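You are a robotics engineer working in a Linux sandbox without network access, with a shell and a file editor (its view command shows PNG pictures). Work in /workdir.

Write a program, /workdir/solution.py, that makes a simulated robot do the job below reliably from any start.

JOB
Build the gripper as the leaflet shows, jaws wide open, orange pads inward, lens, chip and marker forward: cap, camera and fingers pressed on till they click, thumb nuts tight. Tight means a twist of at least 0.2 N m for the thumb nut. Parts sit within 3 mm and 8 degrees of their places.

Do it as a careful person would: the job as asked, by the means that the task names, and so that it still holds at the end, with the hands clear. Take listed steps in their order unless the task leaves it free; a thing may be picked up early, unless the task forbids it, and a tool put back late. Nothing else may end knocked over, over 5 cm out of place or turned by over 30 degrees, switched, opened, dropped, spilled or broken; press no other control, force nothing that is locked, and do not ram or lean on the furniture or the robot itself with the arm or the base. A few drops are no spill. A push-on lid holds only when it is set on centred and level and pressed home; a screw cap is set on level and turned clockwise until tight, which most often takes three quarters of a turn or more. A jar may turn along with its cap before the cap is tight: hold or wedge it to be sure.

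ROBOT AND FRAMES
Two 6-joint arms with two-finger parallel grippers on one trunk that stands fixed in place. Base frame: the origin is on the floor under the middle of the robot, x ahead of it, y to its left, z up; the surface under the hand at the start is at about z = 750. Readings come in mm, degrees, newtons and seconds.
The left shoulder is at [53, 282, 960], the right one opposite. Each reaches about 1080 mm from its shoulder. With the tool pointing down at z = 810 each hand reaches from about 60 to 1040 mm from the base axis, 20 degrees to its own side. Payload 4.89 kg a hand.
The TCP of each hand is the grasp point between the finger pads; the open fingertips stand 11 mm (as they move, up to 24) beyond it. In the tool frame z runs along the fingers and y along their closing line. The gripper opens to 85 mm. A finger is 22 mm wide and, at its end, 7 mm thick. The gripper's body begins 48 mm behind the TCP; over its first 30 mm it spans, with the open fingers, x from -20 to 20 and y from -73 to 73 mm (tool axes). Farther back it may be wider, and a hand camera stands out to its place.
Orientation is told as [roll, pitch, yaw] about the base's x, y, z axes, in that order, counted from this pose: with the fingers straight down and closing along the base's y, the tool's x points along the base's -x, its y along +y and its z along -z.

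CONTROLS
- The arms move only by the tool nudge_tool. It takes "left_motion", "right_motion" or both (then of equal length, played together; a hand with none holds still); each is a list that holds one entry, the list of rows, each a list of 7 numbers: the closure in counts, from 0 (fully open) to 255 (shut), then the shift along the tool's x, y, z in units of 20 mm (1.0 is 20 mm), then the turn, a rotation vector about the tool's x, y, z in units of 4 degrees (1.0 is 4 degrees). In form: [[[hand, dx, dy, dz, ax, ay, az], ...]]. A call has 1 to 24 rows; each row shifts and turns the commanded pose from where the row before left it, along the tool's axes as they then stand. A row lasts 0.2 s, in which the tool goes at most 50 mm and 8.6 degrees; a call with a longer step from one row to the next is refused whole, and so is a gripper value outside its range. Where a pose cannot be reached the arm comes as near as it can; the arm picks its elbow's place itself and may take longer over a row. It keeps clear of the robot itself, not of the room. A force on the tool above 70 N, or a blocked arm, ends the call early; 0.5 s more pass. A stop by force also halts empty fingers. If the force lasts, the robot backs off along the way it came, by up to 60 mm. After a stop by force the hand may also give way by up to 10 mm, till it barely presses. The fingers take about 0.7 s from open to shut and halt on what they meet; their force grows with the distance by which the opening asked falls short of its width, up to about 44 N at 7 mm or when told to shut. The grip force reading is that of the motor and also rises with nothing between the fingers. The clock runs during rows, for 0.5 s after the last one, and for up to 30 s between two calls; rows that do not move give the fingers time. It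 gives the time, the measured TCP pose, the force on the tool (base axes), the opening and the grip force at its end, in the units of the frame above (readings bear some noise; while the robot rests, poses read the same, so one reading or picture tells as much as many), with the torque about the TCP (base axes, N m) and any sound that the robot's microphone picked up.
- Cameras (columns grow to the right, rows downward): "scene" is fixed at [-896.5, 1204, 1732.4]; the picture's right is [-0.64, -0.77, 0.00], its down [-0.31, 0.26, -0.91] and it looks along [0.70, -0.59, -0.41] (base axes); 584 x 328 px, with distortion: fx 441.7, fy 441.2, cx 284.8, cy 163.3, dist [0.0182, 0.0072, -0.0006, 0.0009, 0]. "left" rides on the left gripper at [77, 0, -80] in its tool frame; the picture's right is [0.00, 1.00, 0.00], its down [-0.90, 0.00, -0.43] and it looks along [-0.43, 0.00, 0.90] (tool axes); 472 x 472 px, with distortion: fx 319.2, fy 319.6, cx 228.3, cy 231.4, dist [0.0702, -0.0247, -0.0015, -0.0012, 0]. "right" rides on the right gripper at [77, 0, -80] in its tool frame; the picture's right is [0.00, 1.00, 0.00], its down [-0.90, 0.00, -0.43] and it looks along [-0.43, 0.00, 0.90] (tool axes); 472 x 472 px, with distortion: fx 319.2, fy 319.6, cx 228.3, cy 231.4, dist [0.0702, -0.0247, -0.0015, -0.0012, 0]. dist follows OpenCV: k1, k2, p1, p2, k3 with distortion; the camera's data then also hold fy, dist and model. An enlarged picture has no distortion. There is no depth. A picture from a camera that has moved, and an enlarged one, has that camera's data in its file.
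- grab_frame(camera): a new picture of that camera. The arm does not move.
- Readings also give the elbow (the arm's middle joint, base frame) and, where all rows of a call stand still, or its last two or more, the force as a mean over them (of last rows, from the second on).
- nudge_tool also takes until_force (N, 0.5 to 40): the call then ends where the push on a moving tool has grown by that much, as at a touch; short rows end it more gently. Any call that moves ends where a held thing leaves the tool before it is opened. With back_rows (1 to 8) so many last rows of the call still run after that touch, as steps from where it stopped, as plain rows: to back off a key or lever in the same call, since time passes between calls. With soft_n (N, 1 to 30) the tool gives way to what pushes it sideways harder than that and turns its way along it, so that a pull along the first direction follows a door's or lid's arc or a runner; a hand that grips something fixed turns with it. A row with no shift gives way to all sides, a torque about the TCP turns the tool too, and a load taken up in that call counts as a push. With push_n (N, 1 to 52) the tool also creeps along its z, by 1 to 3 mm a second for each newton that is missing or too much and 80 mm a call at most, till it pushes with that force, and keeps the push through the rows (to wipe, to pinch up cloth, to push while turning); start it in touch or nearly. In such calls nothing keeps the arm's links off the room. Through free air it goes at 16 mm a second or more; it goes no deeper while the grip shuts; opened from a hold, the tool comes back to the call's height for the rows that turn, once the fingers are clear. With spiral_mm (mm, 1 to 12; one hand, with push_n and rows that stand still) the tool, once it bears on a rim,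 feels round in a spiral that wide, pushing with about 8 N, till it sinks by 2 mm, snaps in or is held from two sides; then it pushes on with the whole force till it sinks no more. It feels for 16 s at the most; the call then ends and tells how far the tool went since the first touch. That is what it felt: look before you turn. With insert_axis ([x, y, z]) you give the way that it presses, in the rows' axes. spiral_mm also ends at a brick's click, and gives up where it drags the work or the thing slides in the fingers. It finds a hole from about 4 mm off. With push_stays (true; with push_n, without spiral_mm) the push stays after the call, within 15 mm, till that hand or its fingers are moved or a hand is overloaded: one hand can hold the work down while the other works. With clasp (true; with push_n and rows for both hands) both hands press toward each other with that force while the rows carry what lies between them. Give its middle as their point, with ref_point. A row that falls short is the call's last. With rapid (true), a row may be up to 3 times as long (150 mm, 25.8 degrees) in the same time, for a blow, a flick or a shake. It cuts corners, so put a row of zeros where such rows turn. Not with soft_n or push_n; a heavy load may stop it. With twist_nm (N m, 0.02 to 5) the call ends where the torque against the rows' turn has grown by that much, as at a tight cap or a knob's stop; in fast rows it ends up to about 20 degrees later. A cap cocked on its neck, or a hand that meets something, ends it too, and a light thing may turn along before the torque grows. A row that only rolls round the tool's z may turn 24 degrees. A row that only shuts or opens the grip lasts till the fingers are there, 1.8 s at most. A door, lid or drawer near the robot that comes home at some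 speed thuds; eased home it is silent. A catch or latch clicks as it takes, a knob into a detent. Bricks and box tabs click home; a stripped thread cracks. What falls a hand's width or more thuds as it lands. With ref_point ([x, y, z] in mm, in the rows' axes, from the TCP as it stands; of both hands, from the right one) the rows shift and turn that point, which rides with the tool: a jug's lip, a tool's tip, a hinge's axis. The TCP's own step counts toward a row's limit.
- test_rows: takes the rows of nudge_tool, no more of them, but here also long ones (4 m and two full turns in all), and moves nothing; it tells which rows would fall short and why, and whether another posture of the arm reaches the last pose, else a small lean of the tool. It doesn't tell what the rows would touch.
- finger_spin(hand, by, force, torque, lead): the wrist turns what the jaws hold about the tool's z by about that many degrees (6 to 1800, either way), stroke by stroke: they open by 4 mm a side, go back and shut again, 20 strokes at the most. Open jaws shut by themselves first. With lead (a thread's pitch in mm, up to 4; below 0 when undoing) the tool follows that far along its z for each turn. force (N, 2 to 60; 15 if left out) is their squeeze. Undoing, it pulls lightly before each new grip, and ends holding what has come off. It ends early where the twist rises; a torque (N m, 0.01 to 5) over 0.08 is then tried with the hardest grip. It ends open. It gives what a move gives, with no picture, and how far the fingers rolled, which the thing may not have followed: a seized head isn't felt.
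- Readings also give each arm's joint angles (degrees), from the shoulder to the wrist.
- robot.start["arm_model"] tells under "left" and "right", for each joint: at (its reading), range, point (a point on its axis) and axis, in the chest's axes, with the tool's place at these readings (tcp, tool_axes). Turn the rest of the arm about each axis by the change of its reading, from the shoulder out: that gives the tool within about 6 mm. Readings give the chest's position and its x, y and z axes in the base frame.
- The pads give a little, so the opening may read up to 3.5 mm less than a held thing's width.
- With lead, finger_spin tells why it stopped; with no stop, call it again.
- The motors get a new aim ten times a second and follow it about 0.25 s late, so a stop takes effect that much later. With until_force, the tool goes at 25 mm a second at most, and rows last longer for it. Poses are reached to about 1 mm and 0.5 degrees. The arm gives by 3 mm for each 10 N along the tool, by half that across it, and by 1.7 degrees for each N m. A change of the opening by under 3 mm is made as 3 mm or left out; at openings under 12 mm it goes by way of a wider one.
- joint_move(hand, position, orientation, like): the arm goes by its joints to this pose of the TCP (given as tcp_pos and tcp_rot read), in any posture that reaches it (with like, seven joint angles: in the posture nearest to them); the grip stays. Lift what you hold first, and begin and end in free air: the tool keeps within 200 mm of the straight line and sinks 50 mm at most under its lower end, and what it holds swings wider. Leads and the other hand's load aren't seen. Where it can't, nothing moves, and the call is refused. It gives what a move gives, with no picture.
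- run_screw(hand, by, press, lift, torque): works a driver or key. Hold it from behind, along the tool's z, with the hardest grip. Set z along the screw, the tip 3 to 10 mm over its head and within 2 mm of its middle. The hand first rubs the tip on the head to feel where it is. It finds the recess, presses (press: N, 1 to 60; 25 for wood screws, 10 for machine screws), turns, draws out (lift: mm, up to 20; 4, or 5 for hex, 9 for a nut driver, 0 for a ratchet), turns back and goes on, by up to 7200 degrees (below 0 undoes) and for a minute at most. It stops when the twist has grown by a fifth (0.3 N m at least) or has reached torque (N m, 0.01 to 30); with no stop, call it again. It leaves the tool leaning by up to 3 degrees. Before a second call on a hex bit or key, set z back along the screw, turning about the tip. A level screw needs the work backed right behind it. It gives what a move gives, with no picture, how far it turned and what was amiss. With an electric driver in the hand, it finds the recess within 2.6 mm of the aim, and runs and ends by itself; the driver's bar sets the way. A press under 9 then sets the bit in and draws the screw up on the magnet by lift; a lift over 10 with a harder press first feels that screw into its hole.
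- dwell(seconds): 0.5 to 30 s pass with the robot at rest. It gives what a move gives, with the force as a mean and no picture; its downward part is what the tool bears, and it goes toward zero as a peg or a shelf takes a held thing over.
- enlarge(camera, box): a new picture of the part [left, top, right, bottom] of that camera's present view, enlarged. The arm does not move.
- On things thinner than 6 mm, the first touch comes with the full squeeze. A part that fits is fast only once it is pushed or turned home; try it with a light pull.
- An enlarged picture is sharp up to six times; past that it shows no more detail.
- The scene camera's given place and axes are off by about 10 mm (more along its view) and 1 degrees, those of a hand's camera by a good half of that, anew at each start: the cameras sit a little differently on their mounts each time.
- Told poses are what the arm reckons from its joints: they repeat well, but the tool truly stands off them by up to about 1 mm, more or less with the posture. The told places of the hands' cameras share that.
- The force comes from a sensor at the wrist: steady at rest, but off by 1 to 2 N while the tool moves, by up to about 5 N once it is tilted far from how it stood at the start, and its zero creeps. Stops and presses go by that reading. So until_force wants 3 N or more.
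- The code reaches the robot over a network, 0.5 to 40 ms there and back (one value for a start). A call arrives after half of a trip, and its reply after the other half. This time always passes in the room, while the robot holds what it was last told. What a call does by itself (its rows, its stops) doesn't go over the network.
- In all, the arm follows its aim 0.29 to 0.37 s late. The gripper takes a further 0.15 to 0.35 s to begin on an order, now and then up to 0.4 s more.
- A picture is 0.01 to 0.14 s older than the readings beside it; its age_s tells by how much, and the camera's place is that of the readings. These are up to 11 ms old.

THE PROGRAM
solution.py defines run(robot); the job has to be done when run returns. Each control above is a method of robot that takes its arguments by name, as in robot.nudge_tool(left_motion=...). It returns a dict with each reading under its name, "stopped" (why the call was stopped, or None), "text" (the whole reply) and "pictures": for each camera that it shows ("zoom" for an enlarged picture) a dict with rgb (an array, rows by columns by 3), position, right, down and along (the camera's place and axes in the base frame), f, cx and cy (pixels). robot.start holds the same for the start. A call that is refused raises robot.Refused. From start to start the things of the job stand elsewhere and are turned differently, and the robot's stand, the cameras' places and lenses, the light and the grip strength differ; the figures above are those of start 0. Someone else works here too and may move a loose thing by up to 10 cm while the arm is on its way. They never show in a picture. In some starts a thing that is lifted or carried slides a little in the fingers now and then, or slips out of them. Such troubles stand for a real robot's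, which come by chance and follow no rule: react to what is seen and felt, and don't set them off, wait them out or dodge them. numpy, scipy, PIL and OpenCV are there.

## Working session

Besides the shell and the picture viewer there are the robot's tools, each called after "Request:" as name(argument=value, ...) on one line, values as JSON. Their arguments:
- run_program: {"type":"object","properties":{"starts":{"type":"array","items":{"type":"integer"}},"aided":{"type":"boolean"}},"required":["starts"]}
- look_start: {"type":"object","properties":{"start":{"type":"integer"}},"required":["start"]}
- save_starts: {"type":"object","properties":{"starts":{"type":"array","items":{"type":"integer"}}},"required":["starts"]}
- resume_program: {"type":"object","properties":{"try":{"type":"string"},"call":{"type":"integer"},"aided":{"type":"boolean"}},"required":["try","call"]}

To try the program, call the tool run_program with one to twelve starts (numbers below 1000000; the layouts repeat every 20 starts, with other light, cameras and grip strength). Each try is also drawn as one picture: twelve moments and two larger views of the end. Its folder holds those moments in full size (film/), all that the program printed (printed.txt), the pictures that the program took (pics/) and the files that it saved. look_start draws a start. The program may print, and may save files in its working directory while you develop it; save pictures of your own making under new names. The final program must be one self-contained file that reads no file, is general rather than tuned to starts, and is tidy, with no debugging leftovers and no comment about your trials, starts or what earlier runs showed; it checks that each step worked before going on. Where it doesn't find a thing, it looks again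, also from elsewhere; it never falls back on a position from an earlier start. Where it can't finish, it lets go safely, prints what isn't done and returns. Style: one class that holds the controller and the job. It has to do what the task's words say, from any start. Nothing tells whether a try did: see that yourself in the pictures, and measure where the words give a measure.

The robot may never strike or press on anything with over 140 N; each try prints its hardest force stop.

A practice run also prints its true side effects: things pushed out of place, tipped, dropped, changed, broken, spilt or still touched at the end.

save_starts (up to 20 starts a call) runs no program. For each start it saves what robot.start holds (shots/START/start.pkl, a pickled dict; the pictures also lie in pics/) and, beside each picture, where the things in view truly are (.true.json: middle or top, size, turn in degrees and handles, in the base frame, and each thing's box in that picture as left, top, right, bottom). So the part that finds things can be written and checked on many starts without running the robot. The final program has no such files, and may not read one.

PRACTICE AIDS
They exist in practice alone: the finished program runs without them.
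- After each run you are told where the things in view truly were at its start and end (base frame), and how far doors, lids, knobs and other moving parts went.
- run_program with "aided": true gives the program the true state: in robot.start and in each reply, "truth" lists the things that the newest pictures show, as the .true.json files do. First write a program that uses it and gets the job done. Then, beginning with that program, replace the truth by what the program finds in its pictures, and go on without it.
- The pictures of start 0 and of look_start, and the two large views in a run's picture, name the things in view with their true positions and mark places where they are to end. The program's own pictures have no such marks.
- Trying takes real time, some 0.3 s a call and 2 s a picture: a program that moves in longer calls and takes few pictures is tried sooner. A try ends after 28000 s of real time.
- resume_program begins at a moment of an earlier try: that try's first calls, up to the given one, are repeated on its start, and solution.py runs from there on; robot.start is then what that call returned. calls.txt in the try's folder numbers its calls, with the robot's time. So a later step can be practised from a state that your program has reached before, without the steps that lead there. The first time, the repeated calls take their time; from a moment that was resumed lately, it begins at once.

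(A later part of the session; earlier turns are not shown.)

```bash
cd /workdir; cat src/b_parts.py
```

```text
# ------------------------------------------------------------------ the parts
# Each stands on its own origin with z up, as it does in the finished gripper.
# The body's x runs along the racks and its front, with the card holders, faces -y.

HALVES = np.eye(4), turned('z', 180)


def body_shape():
    solids = [rod(68, 0, 14, 'steel'), box(-85, 85, -52, 52, 14, 22, 'grey', 0.4),
              box(-10.6, 10.6, 52, 73.6, 24, 46, 'black', 0.4)]
    for half, side in product(HALVES, (1, -1)):
        solids += [box(21.7, 45, 13.2 * side, 21.7 * side, 22, 46, 'grey', 0.4, half),
                   box(26.3, 85, 29.4 * side, 52 * side, 46, 59, 'grey', 0.4, half),
                   peg(2.5, 59, 66, 'steel', half @ pose((45, 37 * side, 0)))]
    for half in HALVES:
        solids += [box(-85, 85, 21.7, 52, 22, 46, 'grey', 0.4, half), box(45, 85, -21.7, 21.7, 22, 46, 'grey', 0.4, half),
                   box(76, 85, -29.4, 29.4, 46, 59, 'grey', 0.4, half), box(50, 76, -12.4, -9.7, 46, 50, 'grey', 0.4, half),
                   peg(3, 46, 78, 'steel', half @ pose((0, 37, 0)))]
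    for holder in pose((-45, 0, 0)), pose((45, 0, 0)):
        solids.append(box(-24.8, 24.8, -60.9, -52, 14, 20, 'black', 0.4, holder))
        for side in 1, -1:
            solids += [box(20.75 * side, 24.8 * side, -60.9, -52, 20, 46, 'black', 0.4, holder),
                       box(16.8 * side, 20.75 * side, -60.9, -57.8, 20, 46, 'black', 0.4, holder)]
    return shape(solids, [box(-6.45, 6.45, 56.55, 69.45, 30, 46)], 1.5)


def motor_shape():
    outline = [(i * a, j * b) for i, j in product((1, -1), repeat=2) for a, b in ((21, 17.6), (17.6, 21))]
    return shape([prism(outline, 0, 5, 'steel', 0.3), prism(outline, 5, 19, 'black'), prism(outline, 19, 24, 'steel', 0.3),
                  box(-4, 4, -4, 4, 24, 36.5, 'steel', 0.3), peg(3, 36.5, 45, 'steel')])


def roller_shape():
    return shape([rod(7.9, 0, 12.4, 'steel', 0.3)], [rod(3.3, 0, 12.4)], 0.7)


def pinion_shape():
    tooth = [(10, -1.57), (14.6, -1.57), (17.3, -0.5), (17.3, 0.5), (14.6, 1.57), (10, 1.57)]
    teeth = [prism(tooth, 0, 12, 'gold', 0, turned('z', 30 * k)) for k in range(12)]
    return shape([rod(11.6, 0, 12, 'gold')] + teeth, [box(-4.6, 4.6, -4.6, 4.6, 0, 12)])


def rack_shape():
    tooth = [(-2.7, 18.4), (2.7, 18.4), (0.67, 12.8), (-0.67, 12.8)]
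    teeth = [prism(tooth, 0, 12, 'beige', 0, pose((7.854 * k - 74.77, 0, 0))) for k in range(8)]
    return shape([box(-77, 12, 18.4, 28.3, 0, 12, 'beige', 0.4), box(-12, 12, -9, 18.4, 0, 12, 'beige', 0.4),
                  box(-6, 6, -6, 6, 12, 32, 'beige', 1.0)] + teeth)


def cover_shape():
    holes = [rod(radius, 0, 9.8, at=pose((x, 0, 0))) for radius, x in ((3.3, -45), (3.9, 0), (3.3, 45))]
    return shape([box(-60, 60, -14, 14, 0, 9.8, 'black', 0.3)], holes)


def cap_shape():
    return shape([rod(10.5, 0, 7, 'red', 0.3), rod(10.5, 7, 14, 'red', 1.5)], [rod(3.25, 0, 10.5)], 0.7)


def nut_shape():
    return shape([rod(13.3, 5, 15, 'gold'), rod(8, 0, 5, 'gold')], [rod(3.2, 0, 15)], 0.7)


def camera_shape():
    lens = rod(8, 10, 16, 'black', 0.3, pose((0, 0, 75), turned('x', 90)[:3, :3]))
    return shape([box(-6, 6, -6, 6, 0, 62, 'black', 0.4), box(-17, 17, -10, 10, 62, 88, 'white', 2.5), lens])


def plate(colour):
    outline = [(-17.5, 0), (17.5, 0), (20, 2.5), (20, 54), (-20, 54), (-20, 2.5)]
    return prism(outline, -2, 2, colour, 0.3, turned('x', 90))


def tile_shape():
    return shape([plate('yellow'), box(-15, 15, -2.1, -2, 20.5, 50.5, 'white'), box(-12, 12, -2.2, -2.1, 23.5, 47.5, 'print')])


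def card_shape():
    return shape([plate('green'), box(-8, 8, -4.5, -2, 26, 42, 'black'), box(-13, 2, -4.8, -2, 11, 19, 'steel')])


def finger_shape():
    outline = [(-11, 21.4), (11, 21.4), (11, 26.8), (1, 52), (-17, 52), (-17, 44)]
    return shape([box(-11, 11, -11, 11, 0, 21.4, 'blue', 0.8), prism(outline, -11, 11, 'blue', 0.8, turned('x', 90)),
                  box(-12, -4, -7, 7, 52, 72, 'blue', 1.0)], [box(-6.5, 6.5, -6.5, 6.5, 0, 21)])


def tip_shape():
    return shape([box(-8.4, 8.4, -11.4, 11.4, 0, 21, 'black', 0.6), box(-8.4, 8.4, -11.3, 11.3, 21, 31.8, 'black', 2),
                  box(-11.7, -8.4, -10.5, 10.5, 1, 32, 'orange', 0.3), box(-8.4, -4, -10.5, 10.5, 31.8, 32, 'orange')],
                 [box(-4.5, 4.5, -7.5, 7.5, 0, 20)], 0.7)


def stand_shape():
    return shape([box(-10.6, 10.6, -10.6, 10.6, 0, 14, 'black', 0.4)], [box(-6.6, 6.6, -6.6, 6.6, 0, 14)])


@lru_cache(None)
def rails_shape():
    """The rails on the mat between which a card stands."""
    return shape([box(-15, 15, 2.6 * side, 7.5 * side, 0, 11, 'black') for side in (1, -1)], spacing=2)


def mat_shape():
    return shape([box(-120, 120, -120, 120, 0, 8, 'mat')], spacing=4)


@lru_cache(None)
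def jaw_shape():
    """One finger of the robot, from the middle of its pad's end; the pad faces -y."""
    knuckle = [(0, -37.5), (14, -36), (31, -45), (31, -64), (0, -64)]
    return shape([box(-11, 11, 0, 7, -37.5, 0, 'pad', 0.5), box(-7.5, 7.5, 7, 13.5, -37.5, -5, 'black'),
                  solid([(x, y, z) for x in (-15, 15) for y, z in knuckle], 'black')])


@lru_cache(None)
def palm_shape():
    """The rest of the hand, with its camera and the wrist, in the tool frame."""
    links = [solid(apply(half, [(x, y, z) for x in (-15, 15) for y, z in ((28, -22), (28, -48), (66, -48))])) for half in HALVES]
    return shape(links + [box(-20, 20, -73, 73, -90, -48), box(-64, 0, -22, 22, -130, -76), rod(42, -330, -78),
                          box(0, 100, -22, 22, -125, -66)], spacing=6)


def turns(count, flips=False):
    """The poses that leave a part looking the same: turns about z, and maybe the same upside down."""
    return [turned('z', 360 * k / count) @ turned('x', flip) for k in range(count) for flip in ((0, 180) if flips else (0,))]


def leaning(*angles):
    return [(np.sin(a), 0, np.cos(a)) for a in np.radians(angles)]


SIDES = [(1, 0, 0), (-1, 0, 0), (0, 1, 0), (0, -1, 0)]
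AXES = SIDES + [(0, 0, 1), (0, 0, -1)]


def across(*bearings):
    return [(np.cos(a), np.sin(a), 0) for a in np.radians(bearings)]


@lru_cache(None)
def kind(name):
    """A kind of thing: its shape, its symmetries, and which of its ways may point up when it lies about."""
    build, symmetries, rests = {
        'body': (body_shape, turns(1), leaning(0)),
        'mat': (mat_shape, turns(4), leaning(0)),
        'stand': (stand_shape, turns(4), leaning(0)),
        'motor': (motor_shape, turns(4), leaning(0, 90, 145)),
        'roller': (roller_shape, turns(24, True), leaning(0, 40, 90)),
        'pinion': (pinion_shape, turns(4, True), leaning(0, 30)),
        'rack': (rack_shape, turns(1), leaning(0) + [(0, -1, 0), (0.3, 0.3, -1), (0, 1, 0)]),
        'cover': (cover_shape, turns(2, True), leaning(0) + [(0, 1, 0)]),
        'cap': (cap_shape, turns(24), leaning(0, 25, 45, 90, 140, 180)),
        'nut': (nut_shape, turns(24), leaning(0, 25, 45, 90, 140, 180)),
        'camera': (camera_shape, turns(1), SIDES[:2] + [(0, 1, 0.15), (0, -1, 0.06)] + leaning(0)),
        'tile': (tile_shape, turns(1), leaning(0) + SIDES[2:]),
        'card': (card_shape, turns(1), leaning(0) + SIDES[2:]),
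        'finger': (finger_shape, turns(1), SIDES[2:] + [(1, 0, 0.2), (-1, 0, 0.3)] + leaning(0)),
        'tip': (tip_shape, turns(1), leaning(0, 180, 45, -45) + SIDES + [(0, 1, 1), (0, -1, 1)]),
    }[name]
    form = build()
    centre = pose(UP * form.middle[2])
    return Record(form=form, symmetries=[centre @ turn @ inverse(centre) for turn in symmetries], rests=unit(rests),
                  usual=4 if name in ('camera', 'finger') else 1, round=len(symmetries) >= 24, fixed=name in ('body', 'mat'))


def flipped(axis, height):
    return pose(UP * height) @ turned(axis, 180) @ pose(-UP * height)


# Other poses of a part that a picture may be taken for.
LOOK_ALIKES = {
    'rack': [pose((7.854, 0, 0)), pose((-7.854, 0, 0))],
    'cap': [flipped('x', 7)],
    'nut': [flipped('x', 7.5), flipped('x', 10)],
    'camera': [turned('z', yaw) for yaw in (90, 180, 270)],
    'tile': [flipped(axis, 27) for axis in 'xyz'],
    'card': [flipped(axis, 27) for axis in 'xyz'],
    'tip': [flipped('x', 16)]}

# Where a part can be held, the best way first: the point between the pads, their closing line and the width.
HOLDS = {
    'motor': [((0, 0, 16), (0, 1, 0), 42)],
    'roller': [((0, 0, 6.2), (0, 1, 0), 15.8), ((0, 0, 6.2), UP, 12.4)],
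    'pinion': [((0, 0, 6), line, 33.7) for line in across(15, 45, 75)] + [((0, 0, 6), UP, 12)],
    'rack': [((0, 0, 22), (0, 1, 0), 12), ((0, 0, 22), (1, 0, 0), 12), ((0, 4, 6), (1, 0, 0), 24), ((0, 9.65, 6), (0, 1, 0), 37.3)],
    'cover': [((x, 0, 4.9), (0, 1, 0), 28) for x in (0, 20)] + [((20, 0, 4.9), UP, 9.8)],
    'cap': [((0, 0, 7), (0, 1, 0), 21), ((0, 0, 7), UP, 14)],
    'nut': [((0, 0, 10), (0, 1, 0), 26.6), ((0, 0, 7.5), UP, 15)],
    'camera': [((0, 0, 76), (1, 0, 0), 34), ((0, -3, 76), (0, 1, 0), 26), ((0, 0, 45), (1, 0, 0), 12), ((0, 0, 45), (0, 1, 0), 12)],
    'tile': [((0, 0, 50), (0, 1, 0), 4), ((0, 0, 44), (1, 0, 0), 40)],
    'card': [((0, 0, 50), (0, 1, 0), 4), ((0, 0, 44), (1, 0, 0), 40)],
    'finger': [((-5, 0, 42), (0, 1, 0), 22), ((-8, 0, 63), (1, 0, 0), 8), ((0, 0, 12), (1, 0, 0), 22),
               ((-3.7, 0, 36), unit((3, 0, 1)), 22.3)],
    'tip': [((0, 0, 18), (0, 1, 0), 22.8), ((-1.65, 0, 18), (1, 0, 0), 20.1)]}


def step(label, name, carrier, position, entry, yaw=0, click=False, early=0, short=0):
    """A part's seat on what carries it.

    entry is how deep it goes in, early how far above the seat it is let go,
    and short how far above the seat a light push may leave it.
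    """
    return Record(label=label, name=name, carrier=carrier, seat=pose(position) @ turned('z', yaw),
                  entry=entry, click=click, early=early, short=max(short, early, 2 * click))


STEPS = [
    step('motor', 'motor', 'body', (0, 0, 22), 24),
    step('front roller', 'roller', 'body', (0, -37, 46), 32),
    step('rear roller', 'roller', 'body', (0, 37, 46), 32),
    step('pinion', 'pinion', 'motor', (0, 0, 24), 21),
    step('front rack', 'rack', 'body', (-62.83, 0, 46), 13, yaw=180),
    step('rear rack', 'rack', 'body', (62.83, 0, 46), 13),
    step('front cover', 'cover', 'body', (0, -37, 59), 19),
    step('rear cover', 'cover', 'body', (0, 37, 59), 19),
    step('cap', 'cap', 'motor', (0, 0, 36.5), 8.5, click=True),
    step('front nut', 'nut', 'body', (0, -37, 68.8), 9.2, short=5.5),
    step('rear nut', 'nut', 'body', (0, 37, 68.8), 9.2, short=5.5),
    step('camera', 'camera', 'body', (0, 63, 30), 16, click=True),
    step('driver card', 'card', 'body', (45, -54.9, 20), 26, early=5),
    step('marker tile', 'tile', 'body', (-45, -54.9, 20), 26, early=5),
    step('left finger', 'finger', 'front rack', (0, 0, 12), 20, click=True),
    step('right finger', 'finger', 'rear rack', (0, 0, 12), 20, click=True),
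    step('left fingertip', 'tip', 'left finger', (-8, 0, 52), 20),
    step('right fingertip', 'tip', 'right finger', (-8, 0, 52), 20)]

# The parts that stay in sight on the finished gripper.
EXPOSED = 'cap', 'nut', 'camera', 'card', 'tile', 'finger', 'tip'
```

```bash
cd /workdir; cat src/a_geom.py
```

```text
"""Builds the rack-and-pinion gripper of the leaflet with two arms.

Every part has a small solid model. The hand cameras find the parts by fitting the
models' edges and colours to their pictures, and the same models serve to choose
grasps, to keep the hands clear of the room and to check each finished step.
Lengths are in mm and angles in degrees; poses are 4 x 4 matrices.
"""
from collections import Counter
from functools import lru_cache
from itertools import combinations, product
from types import SimpleNamespace as Record

import cv2
import numpy as np
from scipy.optimize import least_squares
from scipy.spatial import ConvexHull, cKDTree
from scipy.spatial.transform import Rotation

UP = np.array([0.0, 0.0, 1.0])


# ------------------------------------------------------------------ poses

def pose(position=(0, 0, 0), turn=None):
    out = np.eye(4)
    out[:3, 3] = position
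    if turn is not None:
        out[:3, :3] = turn
    return out


def unit(v):
    v = np.asarray(v, float)
    return v / (np.linalg.norm(v, axis=-1, keepdims=True) + 1e-12)


def dot(a, b):
    return np.sum(a * b, axis=-1)


def turned(axis, degrees):
    """The pose that turns about an axis: 'x', 'y', 'z' or a vector."""
    x, y, z = np.eye(3)['xyz'.index(axis)] if isinstance(axis, str) else unit(axis)
    cross, angle = np.array([[0, -z, y], [z, 0, -x], [-y, x, 0]]), np.radians(degrees)
    return pose(turn=np.eye(3) + np.sin(angle) * cross + (1 - np.cos(angle)) * cross @ cross)


def aligning(start, end):
    """The least turn that takes one direction to another."""
    start, end = unit(start), unit(end)
    axis = np.cross(start, end)
    if np.linalg.norm(axis) < 1e-6:
        axis = np.cross(start, np.roll(start, 1) + [0.0, 0.0, 1e-9])
    return turned(axis, angle(start, end))


def angle(a, b):
    return np.degrees(np.arccos(np.clip(dot(unit(a), unit(b)), -1, 1)))


def inverse(t):
    return np.linalg.inv(t)


def apply(t, points):
    return np.asarray(points, float) @ t[:3, :3].T + t[:3, 3]


def rotvec(t):
    return Rotation.from_matrix(t[:3, :3]).as_rotvec()


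def nudged(t, step, about=None):
    """A pose after a shift and a turn (radians) in the outer axes, about a point."""
    about = t[:3, 3] if about is None else about
    turn = turned(step[3:], np.degrees(np.linalg.norm(step[3:])))
    return pose(about + step[:3]) @ turn @ pose(-about) @ t


def change(start, end, point=(0, 0, 0)):
    """The step of nudged() from one pose to another, for a point that rides with them."""
    return np.r_[apply(end, point) - apply(start, point), rotvec(end @ inverse(start))]


def gap(start, end, point=(0, 0, 0)):
    """How far two poses lie apart, in mm and in degrees."""
    step = change(start, end, point)
    return np.linalg.norm(step[:3]), np.degrees(np.linalg.norm(step[3:]))


def lifted(t, height):
    return pose(UP * height) @ t


# ------------------------------------------------------------------ shapes

def solid(corners, colour=None, bevel=0.0):
    """A convex piece of a shape."""
    corners = np.asarray(corners, float)
    hull = ConvexHull(corners)
    _, first, face = np.unique(np.round(hull.equations, 5) + 0.0, axis=0, return_index=True, return_inverse=True)
    normals = hull.equations[:, :3]
    edges = [(*corners[np.delete(hull.simplices[i], k)], normals[i], normals[j])
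             for i, neighbours in enumerate(hull.neighbors) for k, j in enumerate(neighbours)
             if i < j and face.flat[i] != face.flat[j]]
    return Record(corners=corners, colour=colour, bevel=bevel, planes=hull.equations[first],
                  triangles=corners[hull.simplices], normals=normals, edges=edges)


def prism(outline, z0, z1, colour=None, bevel=0.0, at=np.eye(4)):
    return solid(apply(at, [(x, y, z) for x, y in outline for z in (z0, z1)]), colour, bevel)


def box(x0, x1, y0, y1, z0, z1, colour=None, bevel=0.0, at=np.eye(4)):
    return prism([(x0, y0), (x1, y0), (x1, y1), (x0, y1)], z0, z1, colour, bevel, at)


def ring(radius, sides):
    angles = np.arange(sides) * 2 * np.pi / sides
    return radius * np.c_[np.cos(angles), np.sin(angles)]


def rod(radius, z0, z1, colour=None, bevel=0.0, at=np.eye(4)):
    return prism(ring(radius, 36 if radius > 5 else 20), z0, z1, colour, bevel, at)


def peg(radius, z0, z1, colour, at=np.eye(4)):
    """A rod with a tapered end."""
    levels = (radius, z0), (radius, z1 - 1.3), (radius - 1.1, z1)
    return solid(apply(at, [(*p, z) for r, z in levels for p in ring(r, 20)]), colour)


def shape(solids, holes=(), spacing=1.0):
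    """A rigid thing, made of solids less holes, with points along its edges and on its faces."""
    pieces = list(solids) + list(holes)
    corners = np.vstack([piece.corners for piece in solids])
    middle = (corners.min(0) + corners.max(0)) / 2
    form = Record(pieces=pieces, count=len(solids), planes=np.vstack([piece.planes for piece in pieces]),
                  starts=np.cumsum([0] + [len(piece.planes) for piece in pieces[:-1]]), spacing=spacing,
                  corners=corners, middle=middle, radius=np.linalg.norm(corners - middle, axis=1).max())
    form.edges = edge_points(form)
    form.faces = face_points(form)
    return form


def middle_of(thing):
    """The middle of a thing: a record with a shape (form) and its place."""
    return apply(thing.place, thing.form.middle)


def depths(form, points):
    return np.maximum.reduceat(points @ form.planes[:, :3].T + form.planes[:, 3], form.starts, axis=1)


def distance(form, points):
    """At least how far the points lie outside a shape's solids (negative: inside)."""
    return depths(form, points)[:, :form.count].min(1)


def owner(form, points):
    """The number of the last solid that holds each point, or -1."""
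    inside = np.vstack([depths(form, some) < 0 for some in np.array_split(points, 1 + len(points) // 2000)])
    last = (inside[:, :form.count] * np.arange(1, form.count + 1)).max(1) - 1
    return np.where(inside[:, form.count:].any(1), -1, last)


def edge_points(form):
    """Points on the creases of a shape and on the seams between its colours."""
    rows = []
    for number, piece in enumerate(form.pieces):
        for a, b, n1, n2 in piece.edges:
            count = max(1, round(np.linalg.norm(b - a) / form.spacing))
            rest = np.r_[unit(b - a), n1, n2, piece.bevel, number >= form.count]
            rows.append(np.c_[a + np.outer((np.arange(count) + 0.5) / count, b - a), np.tile(rest, (count, 1))])
    point, tangent, n1, n2, bevel, hole = np.split(np.vstack(rows), [3, 6, 9, 12, 13], axis=1)
    cosine = dot(n1, n2)[:, None]
    off1, off2 = unit(n1 - cosine * n2), unit(n2 - cosine * n1)
    around = np.array([owner(form, point + 0.04 * (i * off1 + j * off2)) for j in (-1, 1) for i in (-1, 1)]).T
    filled = around >= 0
    count = filled.sum(1)
    colours = np.unique([str(piece.colour) for piece in form.pieces], return_inverse=True)[1][around]
    seam = (count == 2) & (np.where(filled, colours, -1).max(1) != np.where(filled, colours, 99).min(1))
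    on_first = filled[:, 0] & filled[:, 2] | filled[:, 1] & filled[:, 3]
    flat = np.where(on_first[:, None], n1, n2) * np.where(filled[:, :1], 1, -1)
    odd = np.where(count == 1, filled.argmax(1), filled.argmin(1))
    sense = np.where(count == 1, 1, -1)
    n1 = np.where(seam[:, None], flat, n1 * (sense * np.where(odd % 2 == 0, 1, -1))[:, None])
    n2 = np.where(seam[:, None], flat, n2 * (sense * np.where(odd < 2, 1, -1))[:, None])
    smooth = (cosine[:, 0] > 0.94) & ~seam
    keep = np.flatnonzero(np.where(smooth, (count == 1) & (hole[:, 0] == 0), (count % 2 == 1) | seam))
    keep = keep[np.sort(np.unique(np.round(point[keep] / (0.3 * form.spacing)), axis=0, return_index=True)[1])]
    return Record(point=point[keep], tangent=tangent[keep], n1=n1[keep], n2=n2[keep], convex=count[keep] == 1,
                  smooth=smooth[keep], bevel=(bevel[:, 0] * ((count == 1) & ~smooth))[keep])


def face_points(form):
    """Points spread over the outside of a shape, with their normals and colours."""
    triangles = np.vstack([piece.triangles for piece in form.pieces[:form.count]])
    normals = np.vstack([piece.normals for piece in form.pieces[:form.count]])
    sides = triangles[:, 1:] - triangles[:, :1]
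    areas = np.cumsum(np.linalg.norm(np.cross(sides[:, 0], sides[:, 1]), axis=1)) / 2
    index = np.arange(int(areas[-1] / (2 * form.spacing) ** 2))
    which = np.searchsorted(areas, (index + 0.5) * areas[-1] / len(index))
    shares = np.outer(index, [0.7548777, 0.5698403]) % 1
    shares = np.where(shares.sum(1, keepdims=True) > 1, 1 - shares, shares)
    point, normal = triangles[which, 0] + np.einsum('nk,nki->ni', shares, sides[which]), normals[which]
    inner = owner(form, point - 0.02 * normal)
    keep = (inner >= 0) & (owner(form, point + 0.02 * normal) < 0)
    colour = np.array([str(piece.colour) for piece in form.pieces])[inner[keep]]
    return Record(point=point[keep], normal=normal[keep], colour=colour)


def hides(form, points, eye):
    """Which of the points a shape hides from the eye, all in its own frame."""
    height = points @ form.planes[:, :3].T + form.planes[:, 3]
    rate = form.planes[:, :3] @ eye + form.planes[:, 3] - height
    crossing = -height / np.where(np.abs(rate) < 1e-9, 1e-9, rate)
    enter = np.maximum.reduceat(np.where(rate <= -1e-9, crossing, 0), form.starts, axis=1).clip(0)
    leave = np.minimum.reduceat(np.where(rate > -1e-9, crossing, 1), form.starts, axis=1).clip(max=1)
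    n = form.count
    hit = leave[:, :n] > enter[:, :n] + 1e-4
    for k in range(n, len(form.pieces)):
        hit &= (enter[:, k, None] > enter[:, :n] + 1e-3) | (leave[:, k, None] < leave[:, :n] - 1e-3)
    return hit.any(1)


def thinned(index, limit):
    return index if len(index) <= limit else index[np.linspace(0, len(index) - 1, limit).astype(int)]


def edges_from(form, eye, limit):
    """The edge points that the eye sees, the way across each, and how much it is rounded off."""
    edges = form.edges
    ray = unit(eye - edges.point)
    face1, face2 = dot(ray, edges.n1), dot(ray, edges.n2)
    outline = edges.convex & (face1 * face2 <= 0)
    index = thinned(np.flatnonzero(outline | (~edges.smooth & (np.minimum(face1, face2) > 0))), limit)
    outward = unit(edges.n1[index] + edges.n2[index])
    seen = ~hides(form, edges.point[index] + 0.1 * outward, eye)
    index, outward = index[seen], outward[seen]
    across = unit(np.cross(edges.tangent[index], ray[index]))
    across *= np.where(dot(across, outward) < 0, -1, 1)[:, None]
    bevel = edges.bevel[index, None]
    axis = edges.point[index] - bevel * outward / dot(outward, edges.n1[index])[:, None]
    points = axis + bevel * np.where(outline[index, None], across, outward)
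    return points, across, np.where(outline[index], 0.05, 0.1 + 0.4 * bevel[:, 0])


def faces_from(form, eye, limit):
    """The face points that the eye sees, and their colours."""
    faces = form.faces
    index = thinned(np.flatnonzero(dot(unit(eye - faces.point), faces.normal) > 0.3), limit)
    index = index[~hides(form, faces.point[index] + 0.1 * faces.normal[index], eye)]
    return faces.point[index], faces.colour[index]
```

```bash
cd /workdir; grep -n -A1 '^def ' src/c_vision.py src/c_vision2.py | grep -v '^--' | cut -c1-210; cat dev/pl.py dev/snap.py dev/ed.py
```

```text
src/c_vision.py:6:def picture(data, mount=MOUNT, shift=(0, 0, 0), white=None, told=MOUNT):
src/c_vision.py-7-    """A hand camera's picture without distortion.
src/c_vision.py:24:def project(view, points):
src/c_vision.py-25-    local = (points - view.pose[:3, 3]) @ view.pose[:3, :3]
src/c_vision.py:29:def on_level(view, pixels, z):
src/c_vision.py-30-    """The points at a height that lie behind the pixels."""
src/c_vision.py:36:def shows(view, pixels, margin=3):
src/c_vision.py-37-    return np.all((pixels >= margin) & (pixels <= view.size - 1 - margin), axis=-1)
src/c_vision.py:40:def sample(image, pixels):
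src/c_vision.py-41-    pixels = pixels.astype(np.float32)
src/c_vision.py:45:def in_sight(view, points, hiders):
src/c_vision.py-46-    """Which points are in the picture and behind none of the hiders."""
src/c_vision.py:58:def edge_steps(view, form, place, reach, hiders, limit):
src/c_vision.py-59-    """A shape's edges in a picture, each with the steps in tone within reach (mm) of it."""
src/c_vision.py:84:def matches(edges, world, width):
src/c_vision.py-85-    """Misfits (mm) of the edge points, moved to world, to their likeliest steps, and how good these are."""
src/c_vision.py:93:def slid(views, form, place, shifts, hiders=()):
src/c_vision.py-94-    """The place, moved by one of the shifts, where a shape's edges lie best on those of the pictures, with a score."""
src/c_vision.py:106:def refine(views, form, place, widths, hiders=(), trust=(30, 30), play=0.2, limit=400, frame=np.eye(4)):
src/c_vision.py-107-    """Fits a shape's edges to pictures, in rounds that allow the given misfits (mm).
src/c_vision.py:139:def hand_eye(views, fits, place):
src/c_vision.py-140-    """The camera's pose on the hand, and the pose of a thing that it was fitted to from several sides."""
src/c_vision.py:152:def reading_errors(views):
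src/c_vision.py-153-    """How the TCP's readings differ from the pictures' tool poses: by a bias in the base's axes and an offset in the tool's."""
src/c_vision.py:160:def calibration(views, form, rough):
src/c_vision.py-161-    """Calibrates a camera on pictures of the body, whose front and back the rough place may confuse."""
src/c_vision2.py:17:def table_colour(views):
src/c_vision2.py-18-    """The log colour of the table, which makes up most of what is bright in the pictures."""
src/c_vision2.py:23:def likeness(rgb, white, colour):
src/c_vision2.py-24-    """How well pixels agree with a colour of the palette, from 0 to 1. A burnt-out channel may be brighter than it reads."""
src/c_vision2.py:34:def face_score(views, form, place, hiders=()):
src/c_vision2.py-35-    """How well the pictures show a shape's faces at a place: in their colours and free of other edges."""
src/c_vision2.py:52:def ground_plan(view, middle, half, floor=TABLE + 4):
src/c_vision2.py-53-    """A picture laid out on a level square, as maps of its edges, by direction, and of its colours.
src/c_vision2.py:71:def ways_up(name):
src/c_vision2.py-72-    """Directions all round a kind of part, some 20 degrees apart, but none that its symmetries repeat."""
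src/c_vision2.py:81:def templates(name, tumbled=False):
src/c_vision2.py-82-    """For each way of lying on the level, or each way up at all: the part's edges and colours as seen from above, in all turns."""
src/c_vision2.py:105:def guesses(plan, name, within=np.inf, tumbled=False):
src/c_vision2.py-106-    """Likely places of a kind of part in a ground plan, no farther than so much from its middle, with scores."""
src/c_vision2.py:142:def appraised(views, name, place, widths, hiders=(), mats=None, **options):
src/c_vision2.py-143-    """A part fitted to pictures, with a merit that counts its edges and faces and, given the mats, how it rests."""
src/c_vision2.py:157:def best_of(fits):
src/c_vision2.py-158-    return max(fits, key=lambda fit: fit.merit)
src/c_vision2.py:161:def likeliest(fit, fitted, favour=1):
src/c_vision2.py-162-    """Of a fit, with so much favour, and the fits of its look-alikes, the one that is borne out best. The faces count most."""
src/c_vision2.py:167:def intrusion(part, things):
src/c_vision2.py-168-    """The share of a part's skin that lies well inside other things."""
src/c_vision2.py:174:def overlap(a, b):
src/c_vision2.py-175-    """The share of the smaller thing that lies on the other, seen from above."""
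src/c_vision2.py:182:def nearest(name, place, wanted):
src/c_vision2.py-183-    """Of the poses in which a part looks the same, the one that is nearest to a wanted one."""
src/c_vision2.py:190:def mismatch(name, place, wanted):
src/c_vision2.py-191-    return gap(nearest(name, place, wanted), wanted, kind(name).form.middle)
src/c_vision2.py:194:def height_over_floor(points, mats, grown=0):
src/c_vision2.py-195-    """How far the lowest of the points lies above the table or the mat under it."""
src/c_vision2.py:202:def rested(form, place, mats):
src/c_vision2.py-203-    return lifted(place, -height_over_floor(apply(place, form.edges.point), mats))
src/c_vision2.py:206:def sharpest(views, point):
src/c_vision2.py-207-    """The three views, each from another place, that show a point best."""
src/c_vision2.py:215:def find(name, plans, views, mats=(), within=np.inf, tries=6, hiders=(), taken=(), wanted=0):
src/c_vision2.py-216-    """The best fits of a kind of part to the views, from guesses in the ground plans that lie on nothing taken.
src/c_vision2.py:238:def body_among(squares):
src/c_vision2.py-239-    """The body, roughly, from the wide pictures of the middle of the table."""
src/c_vision2.py:247:def tried_out(name, views, point, mats, hiders):
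src/c_vision2.py-248-    """The best fit of a kind of part at a point, begun from every way that it may lie there."""
src/c_vision2.py:255:def fallen(name, views, point, half, levels, hiders):
src/c_vision2.py-256-    """Fits of a kind of part that may lie any way up at one of the levels, near a point. The first view is from above."""
src/c_vision2.py:267:def shared_points(a, b):
src/c_vision2.py-268-    """The points above the table that two pictures share, from their features."""
src/c_vision2.py:282:def leaflet_board(views):
src/c_vision2.py-283-    """The leaning board with the leaflet, as a list of obstacles."""
src/c_vision2.py:303:def outlines(view, things, mats, margin):
src/c_vision2.py-304-    """A mask over the things in a picture and along the rims of the mats, wider than these by a margin in pixels."""
src/c_vision2.py:314:def strays(views, things, mats, middle, half):
src/c_vision2.py-315-    """The spots in a rectangle where the pictures show something small that is none of the things."""
from snap import *
from vn import notes
def show(A,hand,part,label):
    todo=[t for t in STEPS if t.label==label][0]; t0=time.time()
    try: p=A.plan(hand,part,todo,0); print(label,'final',p.final,'cost %.1f = %.1f %.1f %.1f'%(p.cost,p.grasp.cost,p.pick.cost,p.put.cost),'tilts %.0f %.0f'%(tilt_of(p.pick.tool),tilt_of(p.put.tool)),'w',p.grasp.width,p.pick.opening,'%.1fs'%(time.time()-t0)); return p
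    except RuntimeError as e: print(label,e,'%.1fs'%(time.time()-t0))
if __name__=='__main__':
    t=upright((0,0,0),30)@turned('x',20); print(tilt_of(t),tilt_of(levelled(t,12)),tilt_of(levelled(t,24)))
    A,C=load('017_218',225); N=notes('017_start218')(27); part=fallen('pinion',N.views,middle_of(A.built['body']),N.things)[0]; A.take_for(part); show(A,'left',part,'pinion')
    A,C=load('017_210',307); N=notes('017_start210')(50); part=N.items[0]; part.merit=.7; A.take_for(part); show(A,'right',part,'rear cover')
from tools import *
import time
FORMS={n:kind(n).form for n in list(HOLDS)+['body','stand','mat']}; FORMS['rails']=rails_shape()
class UPK(pickle.Unpickler):
    def persistent_load(s,n): return FORMS[n]
    def find_class(s,m,n): return RuntimeError if n=='Refused' else super().find_class(m,n)
def load(run,n):
    run=sorted(glob.glob('/workdir/runs/*'+run.replace('_','_start')))[-1]; A=Assembler.__new__(Assembler)
    A.__dict__.update(strays=[],refuted=[],shunned=[]); A.__dict__.update(UPK(open(f'{run}/state_{n}.pkl','rb')).load())
    A.note=lambda *a,views=None,items=None: print(*[np.round(x*DEG,2) if isinstance(x,np.ndarray) and x.shape==(6,) else x for x in a])
    return A,calls(run,False)
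def view_of(A,c):
    h=c[1]['camera']; p=dict(list(c[2]['pictures'].values())[0]); p['rgb']=cv2.imdecode(p['rgb'],1); a=A.arms[h]
    v=picture(p,a.mount,a.shift,a.white,getattr(a,'told',MOUNT)); v.hand=h; v.hiders=jaws(v.tool,c[2].get(h+'_gripper_width',85)); return v
def last_scan(A,C,n):
    P=[c for c in C[:n+1] if c[0] in('grab_frame','enlarge')]
    while P[-2][0]!='grab_frame': P.pop()
    V=[view_of(A,c) for c in P[-20:]]
    return [Record(place=np.round(w.pose[:2,3]),wide=w,sharp=s) for w,s in zip(V[::2],V[1::2])],V
if __name__=='__main__':
    for run,n in (('016_201',713),('016_205',573),('016_206',611)):
        A,C=load(run,n); S,V=last_scan(A,C,n); true=A.built['body'].place.copy()
        for d,yaw in ((0,0),(4,1),(12,0),(70,25)):
            A.move_built(pose((d,-d/2,0))@true@turned('z',yaw)); t0=time.time(); A.follow_body(S,V); print('   ->',d,change(true,A.built['body'].place)*DEG,'%.1fs'%(time.time()-t0))
        A.move_built(true); A.find_mats(S,V); t0=time.time(); A.take_stock(S,V); print('%.1fs'%(time.time()-t0))
class Ed:
    def __init__(s,p): s.p='/workdir/'+p; s.s=open(s.p).read()
    def rep(s,a,b):
        assert s.s.count(a)==1,(s.s.count(a),a)
        s.s=s.s.replace(a,b); s.save()
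    def fn(s,name,text):
        """replace a whole function or method"""
        import re
        m=re.search(r'^( *)def %s\('%name,s.s,re.M); ind=m.group(1); a=m.start()
        e=re.compile(r'\n+(?= {0,%d}\S)'%len(ind)).search(s.s,m.end())
        b=e.start() if e else len(s.s)
        s.s=s.s[:a]+text.strip('\n')+(s.s[b:] if e else '\n'); s.save()
    def save(s): open(s.p,'w').write(s.s)
```

```bash
cd /workdir; sed -n 140,166p src/c_vision2.py; sed -n 190,204p src/c_vision2.py; cat dev/h_steps.py dev/h_drop.py; sed -n 1,40p dev/vn.py
```

```text
def appraised(views, name, place, widths, hiders=(), mats=None, **options):
    """A part fitted to pictures, with a merit that counts its edges and faces and, given the mats, how it rests."""
    part, odds = kind(name), 1
    fit = refine(views, part.form, place, widths, hiders, **options)
    faces = face_score(views, part.form, fit.place, hiders)
    merit = fit.score * faces * min(1, fit.share / 0.3)
    if mats is not None:
        merit *= 1 if len(views) > 1 or part.fixed else 0.5
        least, most = (height_over_floor(apply(fit.place, part.form.edges.point), mats, grown) for grown in (3, -3))
        merit /= 1 + (np.clip(0, least, most) / 8) ** 2
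        ups = np.array([fit.place[2, :3] @ same[:3, :3] for same in part.symmetries])
        odds = 0.9 if angle(part.rests[:part.usual, None], ups).min() > 20 else 1
    return Record(name=name, form=part.form, place=fit.place, merit=merit * odds, faces=faces, odds=odds)


def best_of(fits):
    return max(fits, key=lambda fit: fit.merit)


def likeliest(fit, fitted, favour=1):
    """Of a fit, with so much favour, and the fits of its look-alikes, the one that is borne out best. The faces count most."""
    others = [fitted(fit.place @ slip) for slip in LOOK_ALIKES.get(fit.name, [])]
    return max([fit] + others, key=lambda one: one.merit / one.odds * one.faces ** 2 * (favour if one is fit else 1))


def mismatch(name, place, wanted):
    return gap(nearest(name, place, wanted), wanted, kind(name).form.middle)


def height_over_floor(points, mats, grown=0):
    """How far the lowest of the points lies above the table or the mat under it."""
    floor = np.full(len(points), TABLE)
    for mat in mats:
        floor[np.abs(apply(inverse(mat.place), points)[:, :2]).max(1) < 120 + grown] += 8
    return (points[:, 2] - floor).min()


def rested(form, place, mats):
    return lifted(place, -height_over_floor(apply(place, form.edges.point), mats))

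_install=Assembler.install
def install(self,todo):
    log('=====',todo.label,self.robot.n,self.robot.clock,'cpu %.0f'%time.process_time()); return _install(self,todo)
Assembler.install=install
def run(robot):
    R=Rec(robot); A=Assembler(R)
    try: A.build()
    except Exception:
        log(traceback.format_exc()[-1500:]); print('CRASH',traceback.format_exc()[-300:])
    import resource
    log('END',R.clock,'rss',resource.getrusage(resource.RUSAGE_SELF).ru_maxrss//1024); print('t',R.clock)
POS={0: [601, -92], 1: [584, 59], 2: [590, -78], 3: [510, -10], 4: [692, -110], 5: [536, -42], 6: [564, 32], 7: [669, -22], 8: [561, -116], 9: [667, -30], 10: [699, 93], 11: [607, -28], 12: [704, 57], 13: [555, -35], 14: [474, -80], 15: [592, -40], 16: [598, 18], 17: [492, -55], 18: [475, -102], 19: [614, -65]}
FIRST={0:0,1:0,3:2,4:3,5:5,6:6,9:8,10:9,12:11,14:12,16:12,19:13}
DROPPED=set()
_lower=Assembler.lower_in
def first_of(self):
    if not hasattr(self,'layout'):
        p=self.built['body'].place[:2,3]; self.layout=min(POS,key=lambda k:np.linalg.norm(p-POS[k])); log('LAYOUT',self.layout)
    return self.layout,FIRST.get(self.layout,0)
def lower_in(self,hand,todo,put):
    k,first=first_of(self); i=[t.label for t in STEPS].index(todo.label)
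    if first<=i<first+6 and todo.label not in DROPPED:
        DROPPED.add(todo.label); rng=np.random.default_rng(100*k+i); arm=self.arms[hand]
        start=lifted(put.tool,todo.entry+6-todo.early); way=unit((arm.aim-start)[:3,3]*[1,1,0])
        start=pose(way*rng.uniform(0,70))@start
        self.travel(hand,next((lifted(start,up) for up in range(10,90,10) if self.free(hand,lifted(start,up),10)),lifted(start,90)))
        self.set_jaws(hand,85); arm.load.width=200; log('TESTDROP',todo.label,middle_of(self.held(hand))); raise RuntimeError('test drop')
    return _lower(self,hand,todo,put)
Assembler.lower_in=lower_in
_survey=Assembler.survey; NS=[0]
class GiveUp(Exception): pass
def survey(self):
    NS[0]+=1
    if NS[0]>3: raise GiveUp()
    _survey(self)
Assembler.survey=survey
def run(robot):
    R=Rec(robot); A=Assembler(R); bad=0
    try:
        for i,todo in enumerate(STEPS):
            NS[0]=0
            if todo.carrier not in A.built and i: break
            try: ok=A.install(todo)
            except GiveUp: ok=False
            if not ok:
                log('GIVEUP',todo.label); print('GIVEUP',todo.label); bad+=1
                if bad>1: break
            if i>=first_of(A)[1]+5: break
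        if len(A.done)==18: A.review()
        for h in HANDS: A.finish(A.clear,h)
    except Exception:
        log(traceback.format_exc()[-1500:]); print('CRASH',traceback.format_exc()[-300:])
    log('END',R.clock)
import builtins
def print(*a,**k):
    if k.get('file') or not str(a[0]).startswith('Trouble'): builtins.print(*a,**k)
from tools import *
from cl import mk
def notes(run):
    if 'runs/' not in run: run=sorted(glob.glob('/workdir/runs/*'+run))[-1]
    C=calls(run,False); out={}
    with open(run+'/notes.pkl','rb') as f:
        while True:
            try: n,what,V,items,things=pickle.load(f)
            except Exception: break
            out[n]=(what,V,items,things)
    def get(n):
        what,V,items,things=out[n]; R=lambda L:[Record(name=a,form=kind(a).form,place=p) for a,p in L]
        return Record(what=what,views=[mk(C,d) for d in V],items=R(items),things=R([t for t in things if t[0]!='mat']),mats=R([t for t in things if t[0]=='mat']))
    return get
def crop(v,form,place,size=300,pad=1.3,g=.6,hiders=()):
    c=project(v,apply(place,form.middle)); s=v.f/np.linalg.norm(v.pose[:3,3]-apply(place,form.middle)); r=min(max(form.radius,25)*s*pad,250); k=size/(2*r)
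    A=np.array([[k,0,size/2-k*c[0]],[0,k,size/2-k*c[1]]]); im=cv2.warpAffine(gam(v.rgb,g).astype(np.uint8),A,(size,size),flags=cv2.INTER_CUBIC)
    e=edge_steps(v,form,place,1,hiders,700)
    if e:
        for u,w in e.pixels@A[:,:2].T+A[:,2]: cv2.circle(im,(int(u*16),int(w*16)),11,(255,0,0),-1,cv2.LINE_AA,4)
    return im
if __name__=='__main__':
    ims=[];L=[]; cache={}
    for a in sys.argv[1:]:
        run,*ns=a.split(':'); run=run.replace('_','_start') if '_' in run else 'start'+run; g=cache.get(run) or cache.setdefault(run,notes(run))
        for n in ns:
            N=g(int(n)); it=N.items[0]
            for v in N.views: ims.append(crop(v,it.form,it.place,330,hiders=[t for t in N.things if np.abs(t.place-it.place).max()>3 or t.name!=it.name])); L.append('%s #%s %s'%(run[-3:],n,N.what))
    sm(ims,'pics/a.png',min(6,len(ims)),330,L)
```

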